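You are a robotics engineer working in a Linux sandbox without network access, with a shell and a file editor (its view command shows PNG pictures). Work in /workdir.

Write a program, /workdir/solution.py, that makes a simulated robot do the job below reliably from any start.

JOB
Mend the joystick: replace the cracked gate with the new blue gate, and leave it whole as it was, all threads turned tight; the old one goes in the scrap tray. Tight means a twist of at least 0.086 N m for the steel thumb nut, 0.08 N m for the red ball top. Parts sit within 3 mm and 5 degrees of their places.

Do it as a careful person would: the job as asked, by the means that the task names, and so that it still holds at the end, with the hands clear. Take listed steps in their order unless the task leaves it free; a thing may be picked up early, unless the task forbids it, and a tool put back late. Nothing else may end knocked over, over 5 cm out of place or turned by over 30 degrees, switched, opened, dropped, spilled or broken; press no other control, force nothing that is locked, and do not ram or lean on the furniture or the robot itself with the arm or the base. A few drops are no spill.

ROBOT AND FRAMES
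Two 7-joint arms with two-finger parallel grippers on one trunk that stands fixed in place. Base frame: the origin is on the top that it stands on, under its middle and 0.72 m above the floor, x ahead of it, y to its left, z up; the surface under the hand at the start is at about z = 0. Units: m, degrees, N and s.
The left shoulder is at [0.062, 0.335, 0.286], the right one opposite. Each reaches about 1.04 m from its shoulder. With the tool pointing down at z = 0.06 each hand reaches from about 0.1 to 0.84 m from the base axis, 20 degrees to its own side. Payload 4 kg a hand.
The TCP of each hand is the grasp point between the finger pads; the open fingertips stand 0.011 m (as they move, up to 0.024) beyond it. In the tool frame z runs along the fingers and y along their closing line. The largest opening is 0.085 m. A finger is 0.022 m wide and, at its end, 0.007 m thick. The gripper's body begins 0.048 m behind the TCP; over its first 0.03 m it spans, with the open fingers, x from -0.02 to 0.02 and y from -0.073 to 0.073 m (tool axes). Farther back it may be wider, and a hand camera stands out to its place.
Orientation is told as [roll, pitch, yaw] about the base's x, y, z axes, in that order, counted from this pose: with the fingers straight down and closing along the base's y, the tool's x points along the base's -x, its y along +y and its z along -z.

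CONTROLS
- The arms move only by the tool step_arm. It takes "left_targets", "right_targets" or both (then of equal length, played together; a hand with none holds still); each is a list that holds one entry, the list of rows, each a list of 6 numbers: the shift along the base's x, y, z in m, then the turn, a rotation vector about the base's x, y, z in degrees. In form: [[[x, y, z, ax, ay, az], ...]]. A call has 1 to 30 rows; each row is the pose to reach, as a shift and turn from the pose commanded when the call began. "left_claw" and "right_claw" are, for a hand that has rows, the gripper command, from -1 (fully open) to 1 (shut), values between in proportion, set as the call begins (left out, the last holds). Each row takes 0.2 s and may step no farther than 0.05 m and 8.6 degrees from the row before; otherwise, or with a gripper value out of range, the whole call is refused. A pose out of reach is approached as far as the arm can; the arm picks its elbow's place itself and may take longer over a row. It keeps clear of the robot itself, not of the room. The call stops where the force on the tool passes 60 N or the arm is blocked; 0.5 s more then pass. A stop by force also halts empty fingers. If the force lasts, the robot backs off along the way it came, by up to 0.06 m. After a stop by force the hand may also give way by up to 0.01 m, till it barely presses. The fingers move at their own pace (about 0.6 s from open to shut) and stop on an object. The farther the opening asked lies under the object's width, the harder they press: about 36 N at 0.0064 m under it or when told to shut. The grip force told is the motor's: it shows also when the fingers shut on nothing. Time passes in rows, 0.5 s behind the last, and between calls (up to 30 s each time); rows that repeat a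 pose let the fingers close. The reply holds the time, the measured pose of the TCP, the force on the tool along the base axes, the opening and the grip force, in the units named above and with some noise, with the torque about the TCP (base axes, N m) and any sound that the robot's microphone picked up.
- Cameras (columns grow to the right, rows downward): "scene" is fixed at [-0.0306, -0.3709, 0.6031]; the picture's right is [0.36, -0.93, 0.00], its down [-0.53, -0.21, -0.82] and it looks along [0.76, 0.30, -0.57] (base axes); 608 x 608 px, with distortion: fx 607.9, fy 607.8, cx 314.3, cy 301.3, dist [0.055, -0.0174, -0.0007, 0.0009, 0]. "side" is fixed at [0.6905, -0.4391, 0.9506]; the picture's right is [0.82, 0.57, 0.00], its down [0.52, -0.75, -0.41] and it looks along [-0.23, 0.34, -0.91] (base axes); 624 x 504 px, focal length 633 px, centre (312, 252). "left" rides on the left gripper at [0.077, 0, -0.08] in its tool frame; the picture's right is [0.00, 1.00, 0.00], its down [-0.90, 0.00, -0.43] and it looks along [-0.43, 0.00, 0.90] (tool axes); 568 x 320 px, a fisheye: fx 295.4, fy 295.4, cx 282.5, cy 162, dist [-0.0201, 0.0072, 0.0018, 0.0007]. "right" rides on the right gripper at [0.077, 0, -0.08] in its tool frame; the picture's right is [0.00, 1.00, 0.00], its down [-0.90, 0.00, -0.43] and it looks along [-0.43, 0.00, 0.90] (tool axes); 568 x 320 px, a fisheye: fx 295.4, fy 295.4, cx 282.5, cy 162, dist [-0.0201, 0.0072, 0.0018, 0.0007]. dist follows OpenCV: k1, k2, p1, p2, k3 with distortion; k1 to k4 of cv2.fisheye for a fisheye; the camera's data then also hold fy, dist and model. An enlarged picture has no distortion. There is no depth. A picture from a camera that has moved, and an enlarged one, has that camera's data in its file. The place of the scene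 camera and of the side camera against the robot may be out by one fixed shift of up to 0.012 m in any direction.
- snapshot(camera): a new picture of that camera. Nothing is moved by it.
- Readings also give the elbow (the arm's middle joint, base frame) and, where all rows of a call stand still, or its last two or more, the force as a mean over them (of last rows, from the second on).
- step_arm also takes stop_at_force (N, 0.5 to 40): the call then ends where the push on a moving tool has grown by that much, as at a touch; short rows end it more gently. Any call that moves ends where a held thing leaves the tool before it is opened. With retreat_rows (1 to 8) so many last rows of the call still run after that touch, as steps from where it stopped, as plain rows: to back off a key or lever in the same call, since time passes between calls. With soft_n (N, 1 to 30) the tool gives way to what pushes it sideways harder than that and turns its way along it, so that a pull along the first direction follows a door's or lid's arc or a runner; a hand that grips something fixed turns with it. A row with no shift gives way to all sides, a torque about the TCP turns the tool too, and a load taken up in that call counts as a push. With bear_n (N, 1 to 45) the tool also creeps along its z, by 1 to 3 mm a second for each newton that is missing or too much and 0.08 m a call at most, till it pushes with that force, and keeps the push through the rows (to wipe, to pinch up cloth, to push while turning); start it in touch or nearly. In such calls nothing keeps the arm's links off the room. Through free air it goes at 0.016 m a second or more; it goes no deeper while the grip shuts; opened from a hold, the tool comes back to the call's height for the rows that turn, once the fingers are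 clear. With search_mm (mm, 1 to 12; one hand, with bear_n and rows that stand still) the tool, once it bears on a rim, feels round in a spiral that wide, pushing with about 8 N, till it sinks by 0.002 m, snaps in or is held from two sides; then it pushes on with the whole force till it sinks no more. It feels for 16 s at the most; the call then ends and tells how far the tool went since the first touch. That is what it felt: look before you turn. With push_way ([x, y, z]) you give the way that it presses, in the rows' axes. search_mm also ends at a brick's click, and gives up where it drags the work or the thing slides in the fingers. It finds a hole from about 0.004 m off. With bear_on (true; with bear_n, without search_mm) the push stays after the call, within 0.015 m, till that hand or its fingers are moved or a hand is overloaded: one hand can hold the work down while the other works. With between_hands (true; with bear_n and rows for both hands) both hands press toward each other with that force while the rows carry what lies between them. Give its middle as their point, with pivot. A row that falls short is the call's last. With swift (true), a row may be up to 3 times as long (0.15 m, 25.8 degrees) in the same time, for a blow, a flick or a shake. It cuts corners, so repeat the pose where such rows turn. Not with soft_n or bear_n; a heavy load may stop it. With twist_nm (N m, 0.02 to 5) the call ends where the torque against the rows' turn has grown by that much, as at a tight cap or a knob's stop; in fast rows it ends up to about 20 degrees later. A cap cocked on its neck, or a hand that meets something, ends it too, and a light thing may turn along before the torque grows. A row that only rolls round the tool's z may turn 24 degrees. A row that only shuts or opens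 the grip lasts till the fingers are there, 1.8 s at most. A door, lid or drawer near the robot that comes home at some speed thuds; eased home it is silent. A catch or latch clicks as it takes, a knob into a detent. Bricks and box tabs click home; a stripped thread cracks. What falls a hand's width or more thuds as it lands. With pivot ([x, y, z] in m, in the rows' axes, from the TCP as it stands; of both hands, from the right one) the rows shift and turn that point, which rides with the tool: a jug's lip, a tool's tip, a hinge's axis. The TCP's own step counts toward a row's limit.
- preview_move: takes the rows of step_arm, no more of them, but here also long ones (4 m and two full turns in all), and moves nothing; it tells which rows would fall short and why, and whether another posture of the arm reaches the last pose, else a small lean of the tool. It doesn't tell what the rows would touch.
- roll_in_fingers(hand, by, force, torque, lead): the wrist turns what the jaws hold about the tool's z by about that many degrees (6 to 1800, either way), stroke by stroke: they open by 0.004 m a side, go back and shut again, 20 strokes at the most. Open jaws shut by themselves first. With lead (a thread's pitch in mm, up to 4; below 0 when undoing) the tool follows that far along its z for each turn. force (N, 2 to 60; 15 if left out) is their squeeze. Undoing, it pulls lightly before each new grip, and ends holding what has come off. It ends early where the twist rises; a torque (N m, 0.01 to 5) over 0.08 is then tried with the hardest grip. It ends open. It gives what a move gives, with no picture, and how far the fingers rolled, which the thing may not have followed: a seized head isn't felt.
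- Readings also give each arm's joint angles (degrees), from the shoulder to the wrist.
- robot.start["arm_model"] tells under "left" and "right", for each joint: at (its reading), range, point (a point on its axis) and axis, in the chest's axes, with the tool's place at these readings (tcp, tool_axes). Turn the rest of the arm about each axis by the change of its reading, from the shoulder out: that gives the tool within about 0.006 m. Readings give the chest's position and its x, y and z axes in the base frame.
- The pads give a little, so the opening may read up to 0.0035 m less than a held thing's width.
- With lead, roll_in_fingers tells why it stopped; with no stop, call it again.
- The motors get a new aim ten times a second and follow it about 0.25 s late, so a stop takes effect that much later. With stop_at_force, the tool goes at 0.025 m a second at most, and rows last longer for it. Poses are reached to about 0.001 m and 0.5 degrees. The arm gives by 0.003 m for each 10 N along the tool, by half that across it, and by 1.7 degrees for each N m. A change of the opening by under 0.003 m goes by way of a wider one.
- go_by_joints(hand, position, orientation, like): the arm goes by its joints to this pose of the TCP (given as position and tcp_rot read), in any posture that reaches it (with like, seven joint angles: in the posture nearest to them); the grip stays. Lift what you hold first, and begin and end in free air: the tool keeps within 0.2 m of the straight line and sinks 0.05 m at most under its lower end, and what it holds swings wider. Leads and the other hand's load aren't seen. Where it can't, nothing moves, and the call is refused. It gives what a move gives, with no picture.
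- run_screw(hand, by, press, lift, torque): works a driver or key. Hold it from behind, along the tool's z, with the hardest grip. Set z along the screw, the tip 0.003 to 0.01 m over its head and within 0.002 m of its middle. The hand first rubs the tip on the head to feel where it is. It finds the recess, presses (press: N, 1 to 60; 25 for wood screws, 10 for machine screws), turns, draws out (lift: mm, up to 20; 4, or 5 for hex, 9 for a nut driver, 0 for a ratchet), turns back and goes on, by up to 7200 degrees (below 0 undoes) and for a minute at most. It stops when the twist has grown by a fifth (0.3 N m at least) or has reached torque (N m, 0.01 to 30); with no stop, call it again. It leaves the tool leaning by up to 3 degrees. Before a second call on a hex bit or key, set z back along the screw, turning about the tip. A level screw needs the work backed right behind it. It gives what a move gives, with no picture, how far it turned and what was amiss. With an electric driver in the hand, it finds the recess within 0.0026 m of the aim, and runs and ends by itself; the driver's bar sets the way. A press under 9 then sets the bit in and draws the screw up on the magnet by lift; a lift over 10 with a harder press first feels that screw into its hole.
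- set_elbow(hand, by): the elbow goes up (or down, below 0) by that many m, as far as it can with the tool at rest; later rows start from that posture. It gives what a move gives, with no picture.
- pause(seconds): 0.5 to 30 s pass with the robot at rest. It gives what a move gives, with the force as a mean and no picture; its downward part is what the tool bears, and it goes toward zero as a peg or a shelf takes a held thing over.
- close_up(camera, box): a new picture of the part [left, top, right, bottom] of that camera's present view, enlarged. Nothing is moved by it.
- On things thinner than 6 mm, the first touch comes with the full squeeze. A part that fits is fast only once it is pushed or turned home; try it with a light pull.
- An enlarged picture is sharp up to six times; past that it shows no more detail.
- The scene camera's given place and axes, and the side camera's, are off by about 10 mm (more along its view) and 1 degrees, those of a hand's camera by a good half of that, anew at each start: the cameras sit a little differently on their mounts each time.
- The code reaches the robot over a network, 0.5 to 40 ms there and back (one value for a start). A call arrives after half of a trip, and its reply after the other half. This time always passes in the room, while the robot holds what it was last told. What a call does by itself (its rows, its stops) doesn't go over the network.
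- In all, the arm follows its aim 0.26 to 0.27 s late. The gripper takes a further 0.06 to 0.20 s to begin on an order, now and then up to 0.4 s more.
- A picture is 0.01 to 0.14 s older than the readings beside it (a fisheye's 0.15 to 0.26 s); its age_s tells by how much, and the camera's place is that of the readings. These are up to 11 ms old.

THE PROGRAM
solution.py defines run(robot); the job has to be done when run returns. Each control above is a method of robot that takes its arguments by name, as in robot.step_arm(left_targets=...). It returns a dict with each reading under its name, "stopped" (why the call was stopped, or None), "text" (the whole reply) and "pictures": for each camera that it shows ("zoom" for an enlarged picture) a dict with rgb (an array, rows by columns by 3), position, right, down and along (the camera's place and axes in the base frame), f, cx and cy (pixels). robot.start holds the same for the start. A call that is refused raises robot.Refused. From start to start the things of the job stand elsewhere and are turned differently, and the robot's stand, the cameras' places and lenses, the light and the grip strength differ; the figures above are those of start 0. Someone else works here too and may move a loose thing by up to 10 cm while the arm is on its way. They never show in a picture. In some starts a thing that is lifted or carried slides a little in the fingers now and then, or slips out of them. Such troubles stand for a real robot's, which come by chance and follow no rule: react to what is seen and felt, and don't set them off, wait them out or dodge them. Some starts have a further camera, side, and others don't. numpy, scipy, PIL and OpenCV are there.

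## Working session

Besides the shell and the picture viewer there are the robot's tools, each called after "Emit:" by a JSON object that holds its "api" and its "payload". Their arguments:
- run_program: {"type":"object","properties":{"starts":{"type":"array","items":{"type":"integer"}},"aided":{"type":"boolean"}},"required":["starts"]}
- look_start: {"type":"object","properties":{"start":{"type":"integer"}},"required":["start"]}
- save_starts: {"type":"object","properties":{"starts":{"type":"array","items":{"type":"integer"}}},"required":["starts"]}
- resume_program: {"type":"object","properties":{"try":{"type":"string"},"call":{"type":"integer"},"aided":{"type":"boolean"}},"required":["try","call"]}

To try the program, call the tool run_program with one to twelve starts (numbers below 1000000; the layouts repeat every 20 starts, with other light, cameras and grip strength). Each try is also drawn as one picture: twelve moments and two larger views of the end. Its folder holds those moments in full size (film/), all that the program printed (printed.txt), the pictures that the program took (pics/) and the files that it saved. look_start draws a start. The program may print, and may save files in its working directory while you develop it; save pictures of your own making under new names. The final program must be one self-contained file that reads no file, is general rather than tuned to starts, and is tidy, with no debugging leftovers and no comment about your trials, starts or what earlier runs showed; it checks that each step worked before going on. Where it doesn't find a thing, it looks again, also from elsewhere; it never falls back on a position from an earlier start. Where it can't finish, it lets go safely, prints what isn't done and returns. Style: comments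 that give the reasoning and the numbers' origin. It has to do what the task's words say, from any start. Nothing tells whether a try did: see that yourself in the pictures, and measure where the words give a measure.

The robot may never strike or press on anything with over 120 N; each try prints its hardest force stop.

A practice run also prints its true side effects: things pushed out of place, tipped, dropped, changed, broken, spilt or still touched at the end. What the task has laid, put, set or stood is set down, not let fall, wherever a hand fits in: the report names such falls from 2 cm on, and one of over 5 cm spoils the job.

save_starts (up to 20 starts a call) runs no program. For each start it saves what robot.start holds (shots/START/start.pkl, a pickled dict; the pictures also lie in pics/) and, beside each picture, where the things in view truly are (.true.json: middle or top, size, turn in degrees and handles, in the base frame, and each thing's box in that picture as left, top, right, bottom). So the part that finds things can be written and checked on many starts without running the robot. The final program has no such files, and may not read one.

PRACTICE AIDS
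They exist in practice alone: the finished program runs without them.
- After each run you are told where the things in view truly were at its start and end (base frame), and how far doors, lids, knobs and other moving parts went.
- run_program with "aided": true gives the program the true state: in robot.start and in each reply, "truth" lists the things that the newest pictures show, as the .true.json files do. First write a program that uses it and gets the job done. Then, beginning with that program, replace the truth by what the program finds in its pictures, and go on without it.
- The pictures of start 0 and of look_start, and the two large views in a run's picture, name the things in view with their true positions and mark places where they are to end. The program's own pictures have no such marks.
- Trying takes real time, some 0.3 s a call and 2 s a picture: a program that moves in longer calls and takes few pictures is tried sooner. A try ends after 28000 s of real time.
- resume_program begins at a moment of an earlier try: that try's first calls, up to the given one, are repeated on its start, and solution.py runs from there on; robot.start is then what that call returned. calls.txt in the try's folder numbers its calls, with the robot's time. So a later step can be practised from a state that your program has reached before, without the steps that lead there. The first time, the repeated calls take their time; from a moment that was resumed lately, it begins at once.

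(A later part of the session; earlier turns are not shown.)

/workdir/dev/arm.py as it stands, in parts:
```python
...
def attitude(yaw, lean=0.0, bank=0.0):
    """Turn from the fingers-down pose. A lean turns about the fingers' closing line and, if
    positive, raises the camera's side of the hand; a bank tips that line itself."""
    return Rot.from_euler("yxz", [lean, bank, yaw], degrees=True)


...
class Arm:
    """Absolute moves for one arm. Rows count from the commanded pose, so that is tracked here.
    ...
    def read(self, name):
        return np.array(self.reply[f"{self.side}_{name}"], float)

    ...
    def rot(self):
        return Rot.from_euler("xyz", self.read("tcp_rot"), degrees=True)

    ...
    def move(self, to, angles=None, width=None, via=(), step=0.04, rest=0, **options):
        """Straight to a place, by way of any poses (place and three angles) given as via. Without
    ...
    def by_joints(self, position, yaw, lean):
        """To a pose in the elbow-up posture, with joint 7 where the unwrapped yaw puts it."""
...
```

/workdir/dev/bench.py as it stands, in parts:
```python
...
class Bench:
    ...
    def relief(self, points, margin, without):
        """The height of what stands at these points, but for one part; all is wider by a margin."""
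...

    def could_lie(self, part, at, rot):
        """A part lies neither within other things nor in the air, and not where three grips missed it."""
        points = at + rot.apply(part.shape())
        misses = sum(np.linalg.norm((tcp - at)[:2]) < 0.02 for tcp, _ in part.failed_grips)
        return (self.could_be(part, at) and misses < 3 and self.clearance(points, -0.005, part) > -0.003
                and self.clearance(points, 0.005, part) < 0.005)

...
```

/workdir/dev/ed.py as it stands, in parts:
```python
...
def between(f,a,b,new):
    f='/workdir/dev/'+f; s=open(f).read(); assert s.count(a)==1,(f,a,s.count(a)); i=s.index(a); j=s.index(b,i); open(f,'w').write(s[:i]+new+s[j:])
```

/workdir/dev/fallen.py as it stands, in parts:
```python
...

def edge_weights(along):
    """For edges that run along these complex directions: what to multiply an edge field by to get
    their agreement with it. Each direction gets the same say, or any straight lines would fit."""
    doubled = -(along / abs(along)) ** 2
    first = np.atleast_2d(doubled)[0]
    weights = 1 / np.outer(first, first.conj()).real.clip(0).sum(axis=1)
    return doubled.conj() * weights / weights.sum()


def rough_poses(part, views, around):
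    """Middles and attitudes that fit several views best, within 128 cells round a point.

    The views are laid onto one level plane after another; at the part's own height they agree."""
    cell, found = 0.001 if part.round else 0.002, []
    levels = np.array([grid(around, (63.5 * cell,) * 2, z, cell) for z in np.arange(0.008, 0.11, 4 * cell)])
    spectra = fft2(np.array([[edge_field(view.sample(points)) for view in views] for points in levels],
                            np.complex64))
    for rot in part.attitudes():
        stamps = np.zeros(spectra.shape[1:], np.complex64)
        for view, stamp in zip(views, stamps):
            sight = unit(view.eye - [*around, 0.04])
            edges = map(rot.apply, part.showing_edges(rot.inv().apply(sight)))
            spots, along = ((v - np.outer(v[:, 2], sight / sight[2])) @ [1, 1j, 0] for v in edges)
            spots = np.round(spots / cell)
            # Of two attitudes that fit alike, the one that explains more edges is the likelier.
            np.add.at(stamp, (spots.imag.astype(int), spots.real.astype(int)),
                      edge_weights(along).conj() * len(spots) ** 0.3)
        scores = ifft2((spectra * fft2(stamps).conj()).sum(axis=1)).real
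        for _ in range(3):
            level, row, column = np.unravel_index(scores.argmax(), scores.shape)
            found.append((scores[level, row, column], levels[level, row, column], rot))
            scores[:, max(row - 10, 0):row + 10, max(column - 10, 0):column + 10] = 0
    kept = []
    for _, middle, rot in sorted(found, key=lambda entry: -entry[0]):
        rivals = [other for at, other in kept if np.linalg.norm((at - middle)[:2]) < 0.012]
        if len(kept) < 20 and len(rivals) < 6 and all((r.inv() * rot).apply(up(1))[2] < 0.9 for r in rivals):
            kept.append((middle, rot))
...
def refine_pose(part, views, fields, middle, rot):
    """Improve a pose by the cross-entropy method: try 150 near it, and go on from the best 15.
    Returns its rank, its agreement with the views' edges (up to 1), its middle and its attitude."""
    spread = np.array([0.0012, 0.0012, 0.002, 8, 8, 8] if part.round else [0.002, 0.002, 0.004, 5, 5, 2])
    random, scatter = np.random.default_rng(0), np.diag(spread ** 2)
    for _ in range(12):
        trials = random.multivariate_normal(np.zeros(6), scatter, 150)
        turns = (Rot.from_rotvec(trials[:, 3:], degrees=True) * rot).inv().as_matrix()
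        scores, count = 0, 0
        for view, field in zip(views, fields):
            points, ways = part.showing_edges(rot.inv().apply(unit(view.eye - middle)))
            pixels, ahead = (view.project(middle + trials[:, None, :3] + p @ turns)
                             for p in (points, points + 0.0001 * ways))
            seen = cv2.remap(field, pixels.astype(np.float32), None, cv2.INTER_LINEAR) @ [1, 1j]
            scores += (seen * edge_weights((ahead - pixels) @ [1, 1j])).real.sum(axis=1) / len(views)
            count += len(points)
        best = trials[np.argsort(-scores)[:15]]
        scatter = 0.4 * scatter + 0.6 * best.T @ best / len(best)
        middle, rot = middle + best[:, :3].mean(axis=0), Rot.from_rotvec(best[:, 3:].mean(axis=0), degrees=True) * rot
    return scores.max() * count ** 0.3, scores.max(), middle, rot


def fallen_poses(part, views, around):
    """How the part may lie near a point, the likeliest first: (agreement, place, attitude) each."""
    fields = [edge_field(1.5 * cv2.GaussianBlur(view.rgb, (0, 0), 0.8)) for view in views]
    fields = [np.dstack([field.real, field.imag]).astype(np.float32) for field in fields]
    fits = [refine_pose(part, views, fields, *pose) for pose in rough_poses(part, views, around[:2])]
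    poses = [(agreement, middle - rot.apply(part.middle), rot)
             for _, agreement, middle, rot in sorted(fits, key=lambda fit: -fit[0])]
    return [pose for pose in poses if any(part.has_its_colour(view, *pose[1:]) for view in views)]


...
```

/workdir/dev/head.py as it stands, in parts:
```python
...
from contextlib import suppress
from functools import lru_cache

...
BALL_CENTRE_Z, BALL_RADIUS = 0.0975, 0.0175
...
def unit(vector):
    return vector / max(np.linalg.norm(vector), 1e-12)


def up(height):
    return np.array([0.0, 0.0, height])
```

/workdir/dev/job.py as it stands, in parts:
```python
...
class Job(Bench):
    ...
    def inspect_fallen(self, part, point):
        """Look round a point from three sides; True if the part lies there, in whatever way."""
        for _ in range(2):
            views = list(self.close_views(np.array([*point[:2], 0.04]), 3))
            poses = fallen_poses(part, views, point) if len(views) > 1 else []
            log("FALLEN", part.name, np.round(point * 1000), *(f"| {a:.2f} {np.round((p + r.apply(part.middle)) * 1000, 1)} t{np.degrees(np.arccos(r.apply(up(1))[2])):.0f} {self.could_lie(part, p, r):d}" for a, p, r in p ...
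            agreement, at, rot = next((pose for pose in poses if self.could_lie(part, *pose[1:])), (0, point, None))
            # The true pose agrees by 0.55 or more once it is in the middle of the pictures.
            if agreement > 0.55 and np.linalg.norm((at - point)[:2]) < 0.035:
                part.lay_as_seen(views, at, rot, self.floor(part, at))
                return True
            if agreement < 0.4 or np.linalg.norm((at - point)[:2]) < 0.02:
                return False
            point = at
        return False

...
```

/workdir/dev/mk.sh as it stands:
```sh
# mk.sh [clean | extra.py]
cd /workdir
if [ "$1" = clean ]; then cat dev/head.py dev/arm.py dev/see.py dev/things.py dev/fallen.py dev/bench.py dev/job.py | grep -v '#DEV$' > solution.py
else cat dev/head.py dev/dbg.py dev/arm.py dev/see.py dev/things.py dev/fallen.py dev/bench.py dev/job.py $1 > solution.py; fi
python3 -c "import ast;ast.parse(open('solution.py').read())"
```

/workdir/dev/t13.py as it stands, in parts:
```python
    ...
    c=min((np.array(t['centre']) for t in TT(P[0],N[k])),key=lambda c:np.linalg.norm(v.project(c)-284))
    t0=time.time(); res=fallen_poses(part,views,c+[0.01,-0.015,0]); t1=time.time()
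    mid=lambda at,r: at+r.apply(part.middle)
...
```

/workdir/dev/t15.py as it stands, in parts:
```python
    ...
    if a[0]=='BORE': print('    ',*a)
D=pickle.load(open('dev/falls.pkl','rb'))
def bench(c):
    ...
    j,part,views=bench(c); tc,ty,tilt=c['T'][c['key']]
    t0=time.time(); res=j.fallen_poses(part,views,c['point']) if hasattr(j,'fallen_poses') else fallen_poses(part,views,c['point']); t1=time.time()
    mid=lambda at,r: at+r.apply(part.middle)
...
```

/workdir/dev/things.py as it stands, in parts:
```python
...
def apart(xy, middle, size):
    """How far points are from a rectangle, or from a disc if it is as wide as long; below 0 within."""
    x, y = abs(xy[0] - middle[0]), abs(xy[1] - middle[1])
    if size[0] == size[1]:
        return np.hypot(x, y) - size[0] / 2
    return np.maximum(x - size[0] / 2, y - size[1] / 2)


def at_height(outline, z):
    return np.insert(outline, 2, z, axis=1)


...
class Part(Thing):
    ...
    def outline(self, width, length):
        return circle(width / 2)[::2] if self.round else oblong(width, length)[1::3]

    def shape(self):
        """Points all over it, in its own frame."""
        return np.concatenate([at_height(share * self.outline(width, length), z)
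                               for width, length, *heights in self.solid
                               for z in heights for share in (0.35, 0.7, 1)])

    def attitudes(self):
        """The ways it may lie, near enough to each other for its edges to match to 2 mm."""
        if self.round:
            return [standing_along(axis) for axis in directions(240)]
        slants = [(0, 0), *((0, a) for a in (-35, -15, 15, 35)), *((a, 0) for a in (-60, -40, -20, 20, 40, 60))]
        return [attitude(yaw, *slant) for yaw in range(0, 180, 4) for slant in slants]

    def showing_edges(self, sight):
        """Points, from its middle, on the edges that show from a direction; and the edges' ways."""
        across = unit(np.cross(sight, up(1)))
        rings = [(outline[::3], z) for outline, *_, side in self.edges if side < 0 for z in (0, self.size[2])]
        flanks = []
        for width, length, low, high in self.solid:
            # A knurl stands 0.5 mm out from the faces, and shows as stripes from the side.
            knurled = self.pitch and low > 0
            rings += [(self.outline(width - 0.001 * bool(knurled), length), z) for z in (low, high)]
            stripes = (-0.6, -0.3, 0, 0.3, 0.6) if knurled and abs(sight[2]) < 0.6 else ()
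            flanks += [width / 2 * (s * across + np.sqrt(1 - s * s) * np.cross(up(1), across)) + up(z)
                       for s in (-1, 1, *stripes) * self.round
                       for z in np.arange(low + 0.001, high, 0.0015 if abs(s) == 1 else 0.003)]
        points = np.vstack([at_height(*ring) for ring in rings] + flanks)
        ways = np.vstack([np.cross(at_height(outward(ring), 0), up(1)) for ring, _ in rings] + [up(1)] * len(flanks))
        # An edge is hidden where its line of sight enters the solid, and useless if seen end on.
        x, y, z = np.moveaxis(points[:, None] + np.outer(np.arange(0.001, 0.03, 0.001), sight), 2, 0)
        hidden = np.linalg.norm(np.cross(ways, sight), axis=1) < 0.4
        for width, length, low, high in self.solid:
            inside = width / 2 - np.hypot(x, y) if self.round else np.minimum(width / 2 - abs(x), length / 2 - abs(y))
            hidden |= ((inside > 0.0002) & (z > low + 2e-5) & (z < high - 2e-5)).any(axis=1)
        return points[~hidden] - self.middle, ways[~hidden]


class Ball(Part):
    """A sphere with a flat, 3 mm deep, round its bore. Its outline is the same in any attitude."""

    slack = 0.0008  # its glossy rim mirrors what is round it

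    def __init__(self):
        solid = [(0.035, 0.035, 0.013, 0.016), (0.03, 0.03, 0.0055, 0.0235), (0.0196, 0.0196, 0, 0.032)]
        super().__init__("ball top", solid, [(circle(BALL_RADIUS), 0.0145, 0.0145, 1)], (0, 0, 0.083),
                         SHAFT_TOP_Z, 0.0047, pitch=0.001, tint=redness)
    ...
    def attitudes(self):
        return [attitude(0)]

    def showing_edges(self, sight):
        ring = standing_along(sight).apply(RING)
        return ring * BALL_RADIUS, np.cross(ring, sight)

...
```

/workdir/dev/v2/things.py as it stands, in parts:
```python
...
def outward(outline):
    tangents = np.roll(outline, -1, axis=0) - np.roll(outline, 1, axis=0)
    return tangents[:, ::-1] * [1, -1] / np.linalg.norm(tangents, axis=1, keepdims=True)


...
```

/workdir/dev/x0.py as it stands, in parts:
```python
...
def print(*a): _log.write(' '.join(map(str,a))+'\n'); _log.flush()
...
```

View /tmp/a.png

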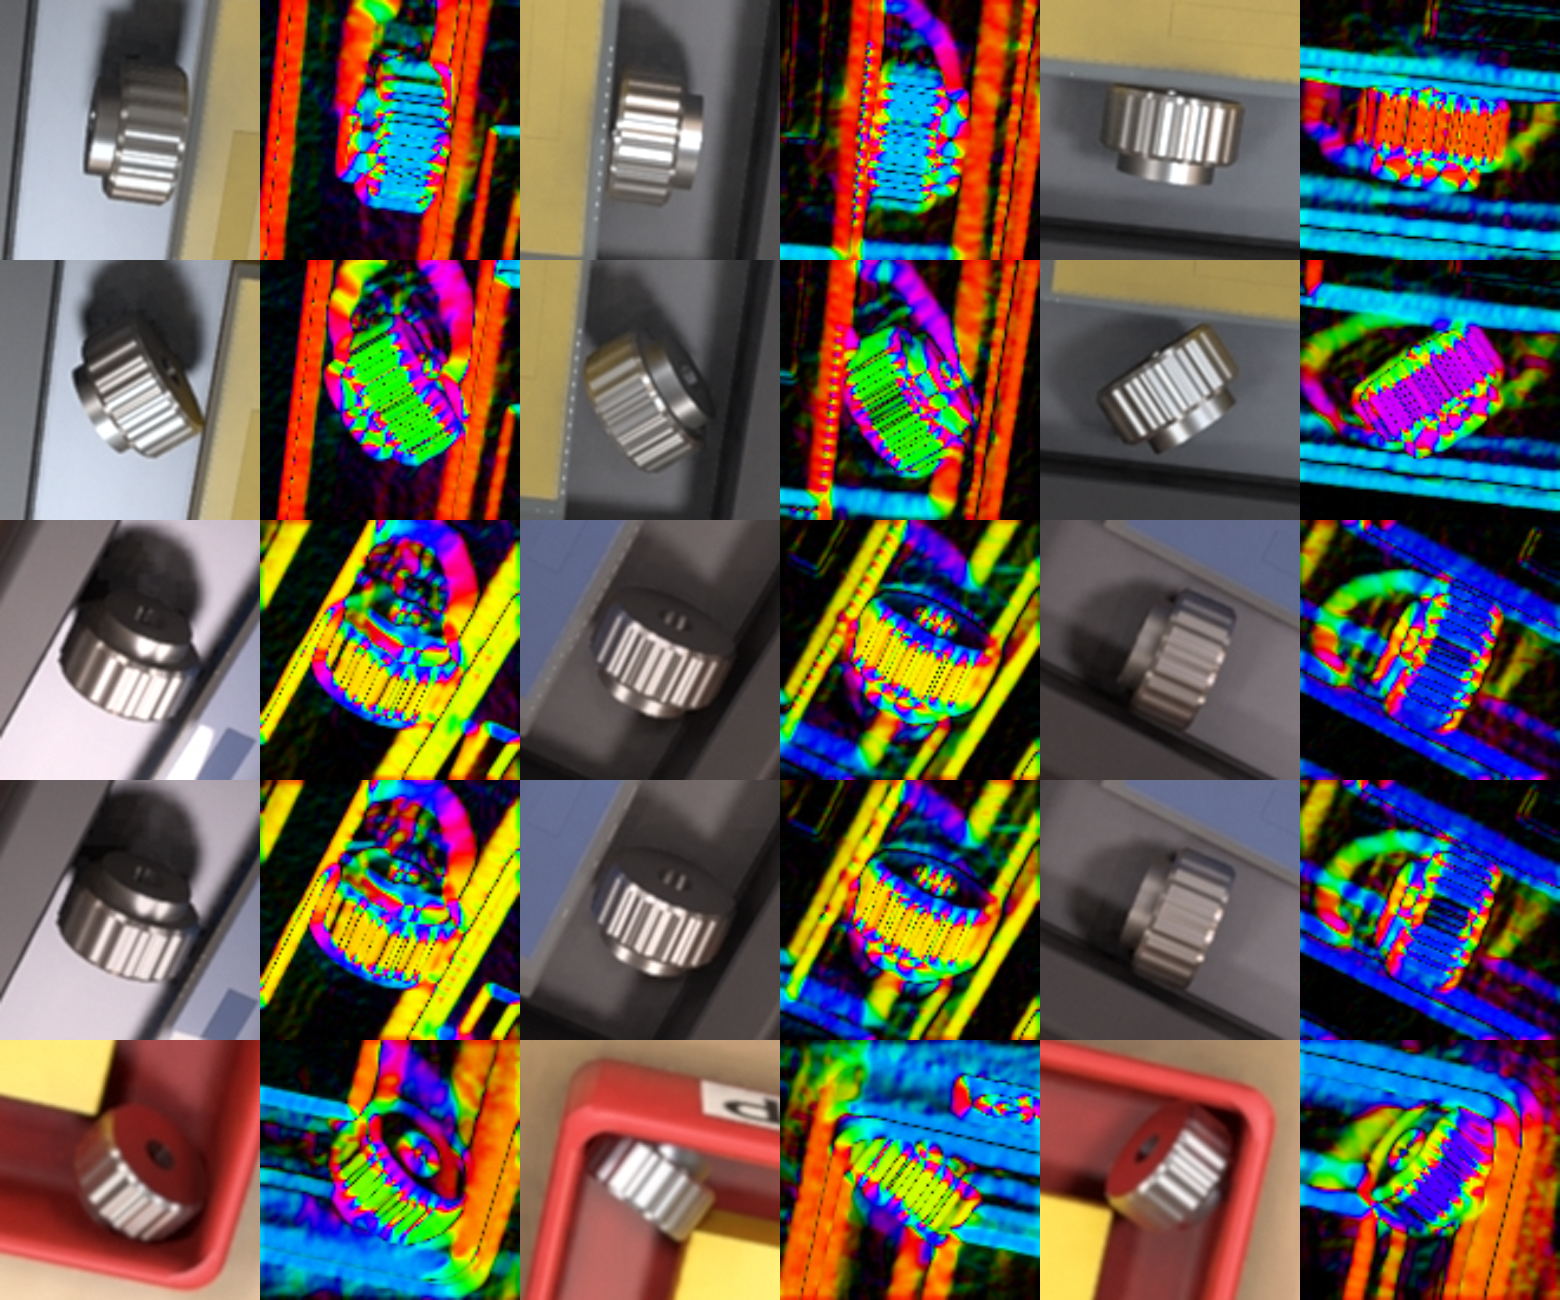

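```bash
cd /workdir; cp -r dev dev_018 2>/dev/null; cat > /tmp/e.py <<'E'
import sys; sys.path.insert(0,'dev'); from ed import *
between('things.py','    def showing_edges(self, sight):\n        """Points, from','class Ball','''    def showing_edges(self, sight):
        """The edges that show from a direction: points (from its middle), ways, and their say."""
        across = unit(np.cross(sight, up(1)))
        rings = [(outline[::3], z) for outline, *_, side in self.edges if side < 0
                 for z in (0, self.size[2])]
        flanks, stripes = [], []
        for width, length, low, high in self.solid:
            # A knurl stands 0.5 mm out from the faces, and shows as a band of stripes from the side.
            knurled = bool(self.pitch and low > 0)
            rings += [(self.outline(width - 0.001 * knurled, length), z) for z in (low, high)]
            if self.round:
                flanks += [side * width / 2 * across + up(z) for side in (-1, 1)
                           for z in np.arange(low + 0.001, high, 0.0015)]
            if knurled and abs(sight[2]) < SZ:
                stripes += [attitude(turn).apply(width / 2 * np.cross(up(1), across)) + up(z)
                            for turn in range(-54, 55, 12) for z in np.linspace(low, high, 7)[1::2]]
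        points = np.vstack([at_height(*ring) for ring in rings] + flanks + stripes)
        ways = np.vstack([np.cross(at_height(outward(ring), 0), up(1)) for ring, _ in rings]
                         + [up(1)] * len(flanks + stripes))
        says = np.where(np.arange(len(points)) < len(points) - len(stripes), 1, SAY)
        # An edge is hidden where its line of sight enters the solid, and useless if seen end on.
        x, y, z = np.moveaxis(points[:, None] + np.outer(np.arange(0.001, 0.03, 0.001), sight), 2, 0)
        shows = np.linalg.norm(np.cross(ways, sight), axis=1) > 0.4
        for width, length, low, high in self.solid:
            within = apart((x, y), (0, 0), (width, length)) < -0.0002
            shows &= ~(within & (z > low + 2e-5) & (z < high - 2e-5)).any(axis=1)
        return points[shows] - self.middle, ways[shows], says[shows]


''')
sub('things.py','return ring * BALL_RADIUS, np.cross(ring, sight)','return ring * BALL_RADIUS, np.cross(ring, sight), 1')
sub('fallen.py','def edge_weights(along):','def edge_weights(along, says):')
sub('fallen.py','weights = 1 / np.outer','weights = says / np.outer')
sub('fallen.py','def rough_poses(part, views, around):','def rough_poses(part, views, around, has_room):')
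sub('fallen.py','''            edges = map(rot.apply, part.showing_edges(rot.inv().apply(sight)))
            spots, along = ((v - np.outer(v[:, 2], sight / sight[2])) @ [1, 1j, 0] for v in edges)''','''            *edges, says = part.showing_edges(rot.inv().apply(sight))
            spots, along = ((v - np.outer(v[:, 2], sight / sight[2])) @ [1, 1j, 0]
                            for v in map(rot.apply, edges))''')
sub('fallen.py','edge_weights(along).conj()','edge_weights(along, says).conj()')
sub('fallen.py','.sum(axis=1)).real\n        for _ in range(3)','.sum(axis=1)).real * possible\n        for _ in range(3)')
sub('fallen.py','    for rot in part.attitudes():\n','    possible = has_room(levels)\n    for rot in part.attitudes():\n')
sub('fallen.py','points, ways = part.showing_edges','points, ways, says = part.showing_edges')
sub('fallen.py','edge_weights((ahead - pixels) @ [1, 1j])','edge_weights((ahead - pixels) @ [1, 1j], says)')
sub('fallen.py','def fallen_poses(part, views, around):','def fallen_poses(part, views, around, has_room):')
sub('fallen.py','rough_poses(part, views, around[:2])]','rough_poses(part, views, around[:2], has_room)]')
sub('bench.py','    def could_lie(self, part, at, rot):','''    def could_hold(self, part, levels):
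        """Which points, on planes one over the other, could be the middle of a part at rest."""
        radius = np.linalg.norm(part.shape() - part.middle, axis=1).max()
        low, high = (self.relief(levels[0], margin, part) for margin in (-0.003, radius))
        return (low < levels[..., 2]) & (levels[..., 2] < high + min(radius, 0.03) + 0.003)

    def could_lie(self, part, at, rot):''')
sub('job.py','fallen_poses(part, views, point) if','fallen_poses(part, views, point, partial(self.could_hold, part)) if')
sub('head.py','from functools import lru_cache','from functools import lru_cache, partial')
sub('t15.py',"res=j.fallen_poses(part,views,c['point']) if hasattr(j,'fallen_poses') else fallen_poses(part,views,c['point'])","res=fallen_poses(part,views,c['point'],partial(j.could_hold,part))")
sub('t15.py',"D=pickle","import os; SAY=float(os.environ.get('SAY',3)); SZ=float(os.environ.get('SZ',0.75))\nD=pickle")
sub('t13.py',"c+[0.01,-0.015,0])","c+[0.01,-0.015,0],partial(j.could_hold,part))")
sub('t13.py',"D=pickle","import os; SAY=float(os.environ.get('SAY',3)); SZ=float(os.environ.get('SZ',0.75))\nD=pickle")
E
python3 /tmp/e.py; export OMP_NUM_THREADS=1; (SAY=3 python3 dev/t15.py 7,8,9,10,15,16,17,20,27,29,37,38 > /tmp/r.txt 2>&1 & SAY=1.5 python3 dev/t15.py 7,8,9,10,15,16,17,20,27,29,37,38 > /tmp/p.txt 2>&1; wait); cat /tmp/r.txt /tmp/p.txt | grep -v "case \[" | cut -c1-200
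```

```text
/workdir/dev/t15.py:29: RuntimeWarning: invalid value encountered in arccos
  print('      case',np.round(local(j.case,part.at+part.rot.apply(part.middle))*1000),'z%.1f'%((part.at+part.rot.apply(part.middle))[2]*1000),'tilt %.0f'%np.degrees(np.arccos(part.rot.apply(up(1))[2])
7 201 second true t90 z47 18.9s  0.65 z48.8 e3.7 t93 1 | 0.65 z47.8 e1.2 t93 1 | 0.58 z47.1 e1.3 t97 1 | 0.53 z42.5 e5.5 t86 0 
8 201 second true t90 z47 20.5s  0.63 z47.7 e1.0 t92 1 | 0.58 z34.6 e14.0 t91 0 | 0.53 z34.2 e14.4 t82 0 | 0.47 z45.2 e6.0 t108 1 
9 201 second true t90 z47 18.8s  0.52 z46.9 e0.7 t95 1 | 0.46 z46.4 e2.2 t82 1 | 0.40 z48.6 e2.3 t164 1 | 0.38 z47.9 e2.7 t162 1 
10 201 second true t90 z47 18.0s  0.50 z46.3 e1.5 t98 1 | 0.48 z45.7 e2.7 t84 1 | 0.45 z49.8 e23.4 t96 1 | 0.39 z48.5 e2.5 t161 1 
15 203 first true t0 z13 26.1s  0.91 z13.5 e1.2 t6 1 | 0.91 z13.1 e1.6 t11 1 | 0.91 z13.1 e0.3 t7 1 | 0.91 z13.2 e1.1 t6 1 
16 203 second true t26 z58 18.3s  0.74 z58.5 e0.5 t22 1 | 0.74 z58.4 e0.6 t21 1 | 0.74 z58.4 e0.5 t21 1 | 0.42 z58.5 e1.5 t170 1 
17 203 second true t0 z13 17.3s  0.92 z13.3 e52.5 t8 0 | 0.92 z13.2 e52.5 t8 0 | 0.92 z13.1 e53.1 t9 0 | 0.90 z12.9 e0.4 t8 1 
20 203 second true t0 z63 20.4s  0.83 z63.9 e1.0 t4 1 | 0.83 z63.5 e0.8 t4 1 | 0.83 z63.4 e0.6 t3 1 | 0.82 z63.7 e0.7 t2 1 
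27 205 second true t70 z21 21.9s  0.54 z22.1 e1.4 t70 1 | 0.45 z21.2 e66.3 t123 0 | 0.56 z18.0 e68.4 t23 0 | 0.44 z21.7 e67.8 t101 0 
29 205 second true t51 z21 20.5s  0.46 z21.2 e0.3 t56 1 | 0.42 z20.0 e15.0 t97 1 | 0.39 z20.7 e0.5 t50 1 | 0.37 z22.0 e40.2 t120 1 
37 207 first true t90 z47 18.6s  0.73 z59.2 e42.0 t2 0 | 0.73 z58.9 e41.9 t2 0 | 0.54 z46.7 e0.6 t90 1 | 0.47 z47.0 e4.7 t95 1 
38 207 first true t90 z47 19.3s  0.83 z58.9 e41.9 t3 0 | 0.83 z59.0 e41.9 t3 0 | 0.50 z46.0 e1.4 t86 1 | 0.47 z47.0 e4.7 t90 1 
/workdir/dev/t15.py:29: RuntimeWarning: invalid value encountered in arccos
  print('      case',np.round(local(j.case,part.at+part.rot.apply(part.middle))*1000),'z%.1f'%((part.at+part.rot.apply(part.middle))[2]*1000),'tilt %.0f'%np.degrees(np.arccos(part.rot.apply(up(1))[2])
7 201 second true t90 z47 18.6s  0.62 z48.8 e3.7 t93 1 | 0.49 z36.3 e13.2 t85 0 | 0.45 z47.7 e6.3 t97 1 | 0.43 z48.7 e1.8 t147 1 
8 201 second true t90 z47 20.2s  0.60 z48.7 e3.5 t91 1 | 0.59 z34.1 e14.8 t91 0 | 0.52 z35.0 e14.3 t91 0 | 0.47 z37.8 e13.1 t81 0 
9 201 second true t90 z47 18.8s  0.48 z47.0 e1.1 t99 1 | 0.50 z47.5 e50.4 t2 0 | 0.39 z49.4 e42.9 t103 0 | 0.39 z48.8 e2.7 t162 1 
10 201 second true t90 z47 18.8s  0.50 z46.9 e0.5 t93 1 | 0.51 z47.1 e50.7 t2 0 | 0.40 z46.1 e44.6 t102 0 | 0.40 z48.6 e2.2 t163 1 
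15 203 first true t0 z13 24.4s  0.91 z13.1 e1.6 t11 1 | 0.90 z13.7 e1.6 t10 1 | 0.90 z13.1 e0.6 t8 1 | 0.91 z13.2 e1.1 t6 1 
16 203 second true t26 z58 17.8s  0.77 z58.4 e0.5 t21 1 | 0.76 z58.3 e0.5 t22 1 | 0.76 z58.3 e0.4 t22 1 | 0.52 z59.2 e2.8 t17 1 
17 203 second true t0 z13 16.8s  0.92 z13.4 e52.3 t8 0 | 0.92 z13.3 e52.5 t8 0 | 0.92 z13.4 e52.4 t8 0 | 0.90 z12.9 e0.4 t8 1 
20 203 second true t0 z63 19.4s  0.83 z63.5 e0.8 t4 1 | 0.83 z63.5 e0.7 t4 1 | 0.83 z63.4 e0.5 t3 1 | 0.82 z63.3 e0.6 t3 1 
27 205 second true t70 z21 19.6s  0.56 z22.2 e1.5 t71 1 | 0.47 z20.9 e66.3 t124 0 | 0.47 z21.1 e66.3 t123 0 | 0.52 z21.4 e66.6 t21 0 
29 205 second true t51 z21 19.0s  0.53 z21.2 e0.3 t55 1 | 0.53 z21.2 e0.3 t56 1 | 0.46 z20.6 e0.5 t50 1 | 0.43 z19.3 e66.3 t142 0 
37 207 first true t90 z47 17.2s  0.73 z59.1 e41.8 t0 0 | 0.73 z59.0 e41.9 t3 0 | 0.72 z59.0 e42.0 t3 0 | 0.46 z45.9 e1.8 t83 1 
38 207 first true t90 z47 17.9s  0.83 z58.9 e41.9 t3 0 | 0.83 z58.9 e42.0 t5 0 | 0.49 z46.4 e1.1 t86 1 | 0.44 z47.0 e3.9 t92 1 
```

```bash
cd /workdir; grep -E " (262.4|310.9|317.0) s" runs/018_start204/calls.txt; cat > /tmp/x.py <<'E'
def run(robot):
    a=Arm(robot,'right')
    def J(s): print(s,a.read('joint angles').tolist(),a.read('elbow').tolist(),np.round(a.position,3).tolist(),a.read('tcp_rot').tolist(),a.reply['t'],a.reply['stopped'])
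    J('start')
    a.move([*a.aim[:2],0.38]); J('up')
    try:
        a.reply=robot.set_elbow(hand='right',by=0.3); J('elbow'); print(a.reply['text'][-300:])
    except robot.Refused as e: print('refused',e)
    try:
        a.by_joints(np.array([0.6,-0.17,0.38]),-90,20); J('home'); print(a.reply['text'][-300:])
    except robot.Refused as e: print('refused',e)
    for yaw,lean,p in [(-90,0,(0.55,-0.3,0.155)),(-90,60,(0.55,-0.3,0.155)),(-90,0,(0.55,-0.3,0.155)),(-300,-25,(0.55,-0.3,0.155)),(-300,60,(0.55,-0.3,0.155)),(-300,0,(0.55,-0.3,0.155)),(-90,0,(0.55,-0.3,0.155)),(-180,45,(0.55,-0.3,0.155)),(-90,0,(0.55,-0.3,0.155))]:
        try: a.move(p,(yaw,lean))
        except Unfinished as e: print(e)
        J((yaw,lean))
        if lean==0:
            a.reply=robot.set_elbow(hand='right',by=0.3); J('   elbow')
E
sh dev/mk.sh /tmp/x.py
```

```text
112 262.4 s step_arm
133 310.9 s step_arm
136 317.0 s step_arm
```

Emit:
{"api": "resume_program", "payload": {"try": "018_start204", "call": 133}}

```text
start 204: the program ran to its end; ended at 363 s after 19 calls; force stops 0; side effects: none; picture: runs/019_start204/film.png
truly, at the start (base frame, m): joystick case middle [0.653, -0.193, 0.05], turned -4.0 degrees; blue gate middle [0.867, -0.145, 0.02], turned -1.0 degrees; clear gate cover middle [0.586, -0.188, 0.05], turned -4.0 degrees; white dust sleeve middle [0.586, -0.188, 0.067], turned -4.0 degrees; steel thumb nut middle [0.583, -0.228, 0.059], turned -4.0 degrees; steel thumb nut middle [0.588, -0.149, 0.059], turned -4.0 degrees; red ball top middle [0.586, -0.188, 0.099], turned -4.0 degrees; cracked gate middle [0.586, -0.188, 0.042], turned -4.0 degrees; scrap top [0.427, -0.158, 0.011], turned -1.0 degrees; leaflet middle [0.687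, 0.187, 0.133], turned 11.0 degrees; scrap tray middle [0.427, -0.158, 0.02], turned -1.0 degrees; joystick repair board middle [0.651, -0.202, 0.008], turned -1.0 degrees; orange t-shirt middle [0.181, 0.008, 0.028]
truly, at the end (base frame, m): joystick case middle [0.653, -0.193, 0.05], turned -4.0 degrees; blue gate middle [0.867, -0.145, 0.02], turned -1.0 degrees; clear gate cover middle [0.586, -0.189, 0.05], turned -4.0 degrees; white dust sleeve middle [0.586, -0.189, 0.067], turned -4.0 degrees; steel thumb nut middle [0.583, -0.228, 0.059], turned -4.0 degrees; steel thumb nut middle [0.588, -0.149, 0.059], turned -4.0 degrees; red ball top middle [0.542, -0.199, 0.064], turned 121.0 degrees; cracked gate middle [0.586, -0.189, 0.042], turned -4.0 degrees; scrap top [0.427, -0.158, 0.011], turned -1.0 degrees; joystick repair board middle [0.651, -0.202, 0.008], turned -1.0 degrees; scrap tray middle [0.427, -0.158, 0.02], turned -1.0 degrees
.7, 60.7, 174.3, -94.8, -87.3]
right_elbow: [0.2367, -0.3011, 0.6665]
right hand out of reach, approached as far as the arm can: row 1
chest position: [0.0001, -0.0, 0.2858]
chest axes: [[1.0, 0.0, 0.0], [0.0, 1.0, 0.0], [0.0, 0.0, 1.0]]
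home [1.1, 33.6, -10.0, 50.8, -14.4, 92.5, 79.6] [0.2931, -0.3322, 0.6373] [0.6, -0.17, 0.38] [0.1, 20.2, -90.0] 323.8 None
7, 0.4, 0.1]
right_ft_torque: [0.01, 0.01, 0.03]
right_opening: 0.0424
right_finger_force: 0.0
right_joint angles: [1.1, 33.6, -10.0, 50.8, -14.4, 92.5, 79.6]
right_elbow: [0.2931, -0.3322, 0.6373]
chest position: [0.0001, -0.0, 0.2858]
chest axes: [[1.0, 0.0, 0.0], [0.0, 1.0, 0.0], [0.0, 0.0, 1.0]]
(-90, 0) [0.7, 33.1, -3.8, 90.6, 2.7, 56.6, 84.7] [0.29, -0.3316, 0.6397] [0.549, -0.302, 0.156] [-0.1, -0.2, -89.9] 325.7 None
   elbow [0.8, 33.1, -3.8, 90.6, 2.7, 56.6, 84.6] [0.29, -0.3316, 0.6397] [0.549, -0.302, 0.155] [-0.2, -0.2, -89.9] 326.6 None
(-90, 60) [-41.5, 56.3, -28.0, 84.5, -33.5, 71.5, 129.3] [0.3166, -0.5648, 0.5198] [0.55, -0.3, 0.155] [0.2, 59.8, -89.7] 328.7 None
(-90, 0) [0.8, 33.2, -4.0, 90.4, 2.8, 56.5, 84.1] [0.2911, -0.3322, 0.6364] [0.55, -0.3, 0.155] [0.0, -0.2, -90.2] 331.0 None
   elbow [0.8, 33.2, -4.0, 90.5, 2.8, 56.5, 84.1] [0.2911, -0.3322, 0.6364] [0.55, -0.3, 0.155] [0.0, -0.1, -90.2] 331.9 None
(-300, -25) [14.4, 32.7, 37.8, 105.8, -55.9, 56.7, -66.0] [0.2839, -0.2771, 0.6365] [0.55, -0.301, 0.155] [-0.1, -25.1, 60.0] 339.4 None
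(-300, 60) [40.4, 75.4, 57.7, 48.4, -5.0, 107.7, -117.6] [0.3758, -0.0735, 0.3848] [0.55, -0.3, 0.155] [-0.9, 59.6, 59.4] 342.3 None
(-300, 0) [32.4, 39.4, 48.6, 92.1, -32.6, 63.5, -95.1] [0.2943, -0.1904, 0.6077] [0.549, -0.3, 0.155] [0.1, -0.3, 60.1] 344.5 None
   elbow [19.2, 34.2, 25.3, 91.6, -16.8, 58.0, -108.7] [0.2863, -0.2564, 0.6331] [0.549, -0.301, 0.155] [0.1, -0.2, 60.0] 346.1 None
(-90, 0) [-14.6, 36.6, -29.3, 89.9, 20.4, 58.8, 69.3] [0.2996, -0.3974, 0.6242] [0.55, -0.301, 0.155] [0.1, -0.4, -90.2] 352.8 None
   elbow [-11.0, 35.4, -23.2, 90.1, 16.0, 57.8, 73.2] [0.2976, -0.3809, 0.6315] [0.55, -0.301, 0.155] [0.0, -0.3, -89.8] 353.9 None
(-180, 45) [-21.8, 29.1, -36.2, 136.2, -36.8, -33.2, 36.5] [0.2473, -0.4124, 0.6548] [0.55, -0.3, 0.154] [-0.3, 44.9, 179.7] 358.0 None
(-90, 0) [-11.3, 35.5, -23.4, 89.9, 15.9, 58.0, 73.4] [0.2997, -0.3848, 0.6282] [0.55, -0.301, 0.155] [-0.1, -0.1, -89.8] 362.3 None
   elbow [-4.6, 33.9, -12.7, 90.2, 8.6, 56.9, 79.4] [0.2937, -0.3515, 0.6362] [0.55, -0.3, 0.155] [-0.1, -0.1, -90.0] 363.5 None
```

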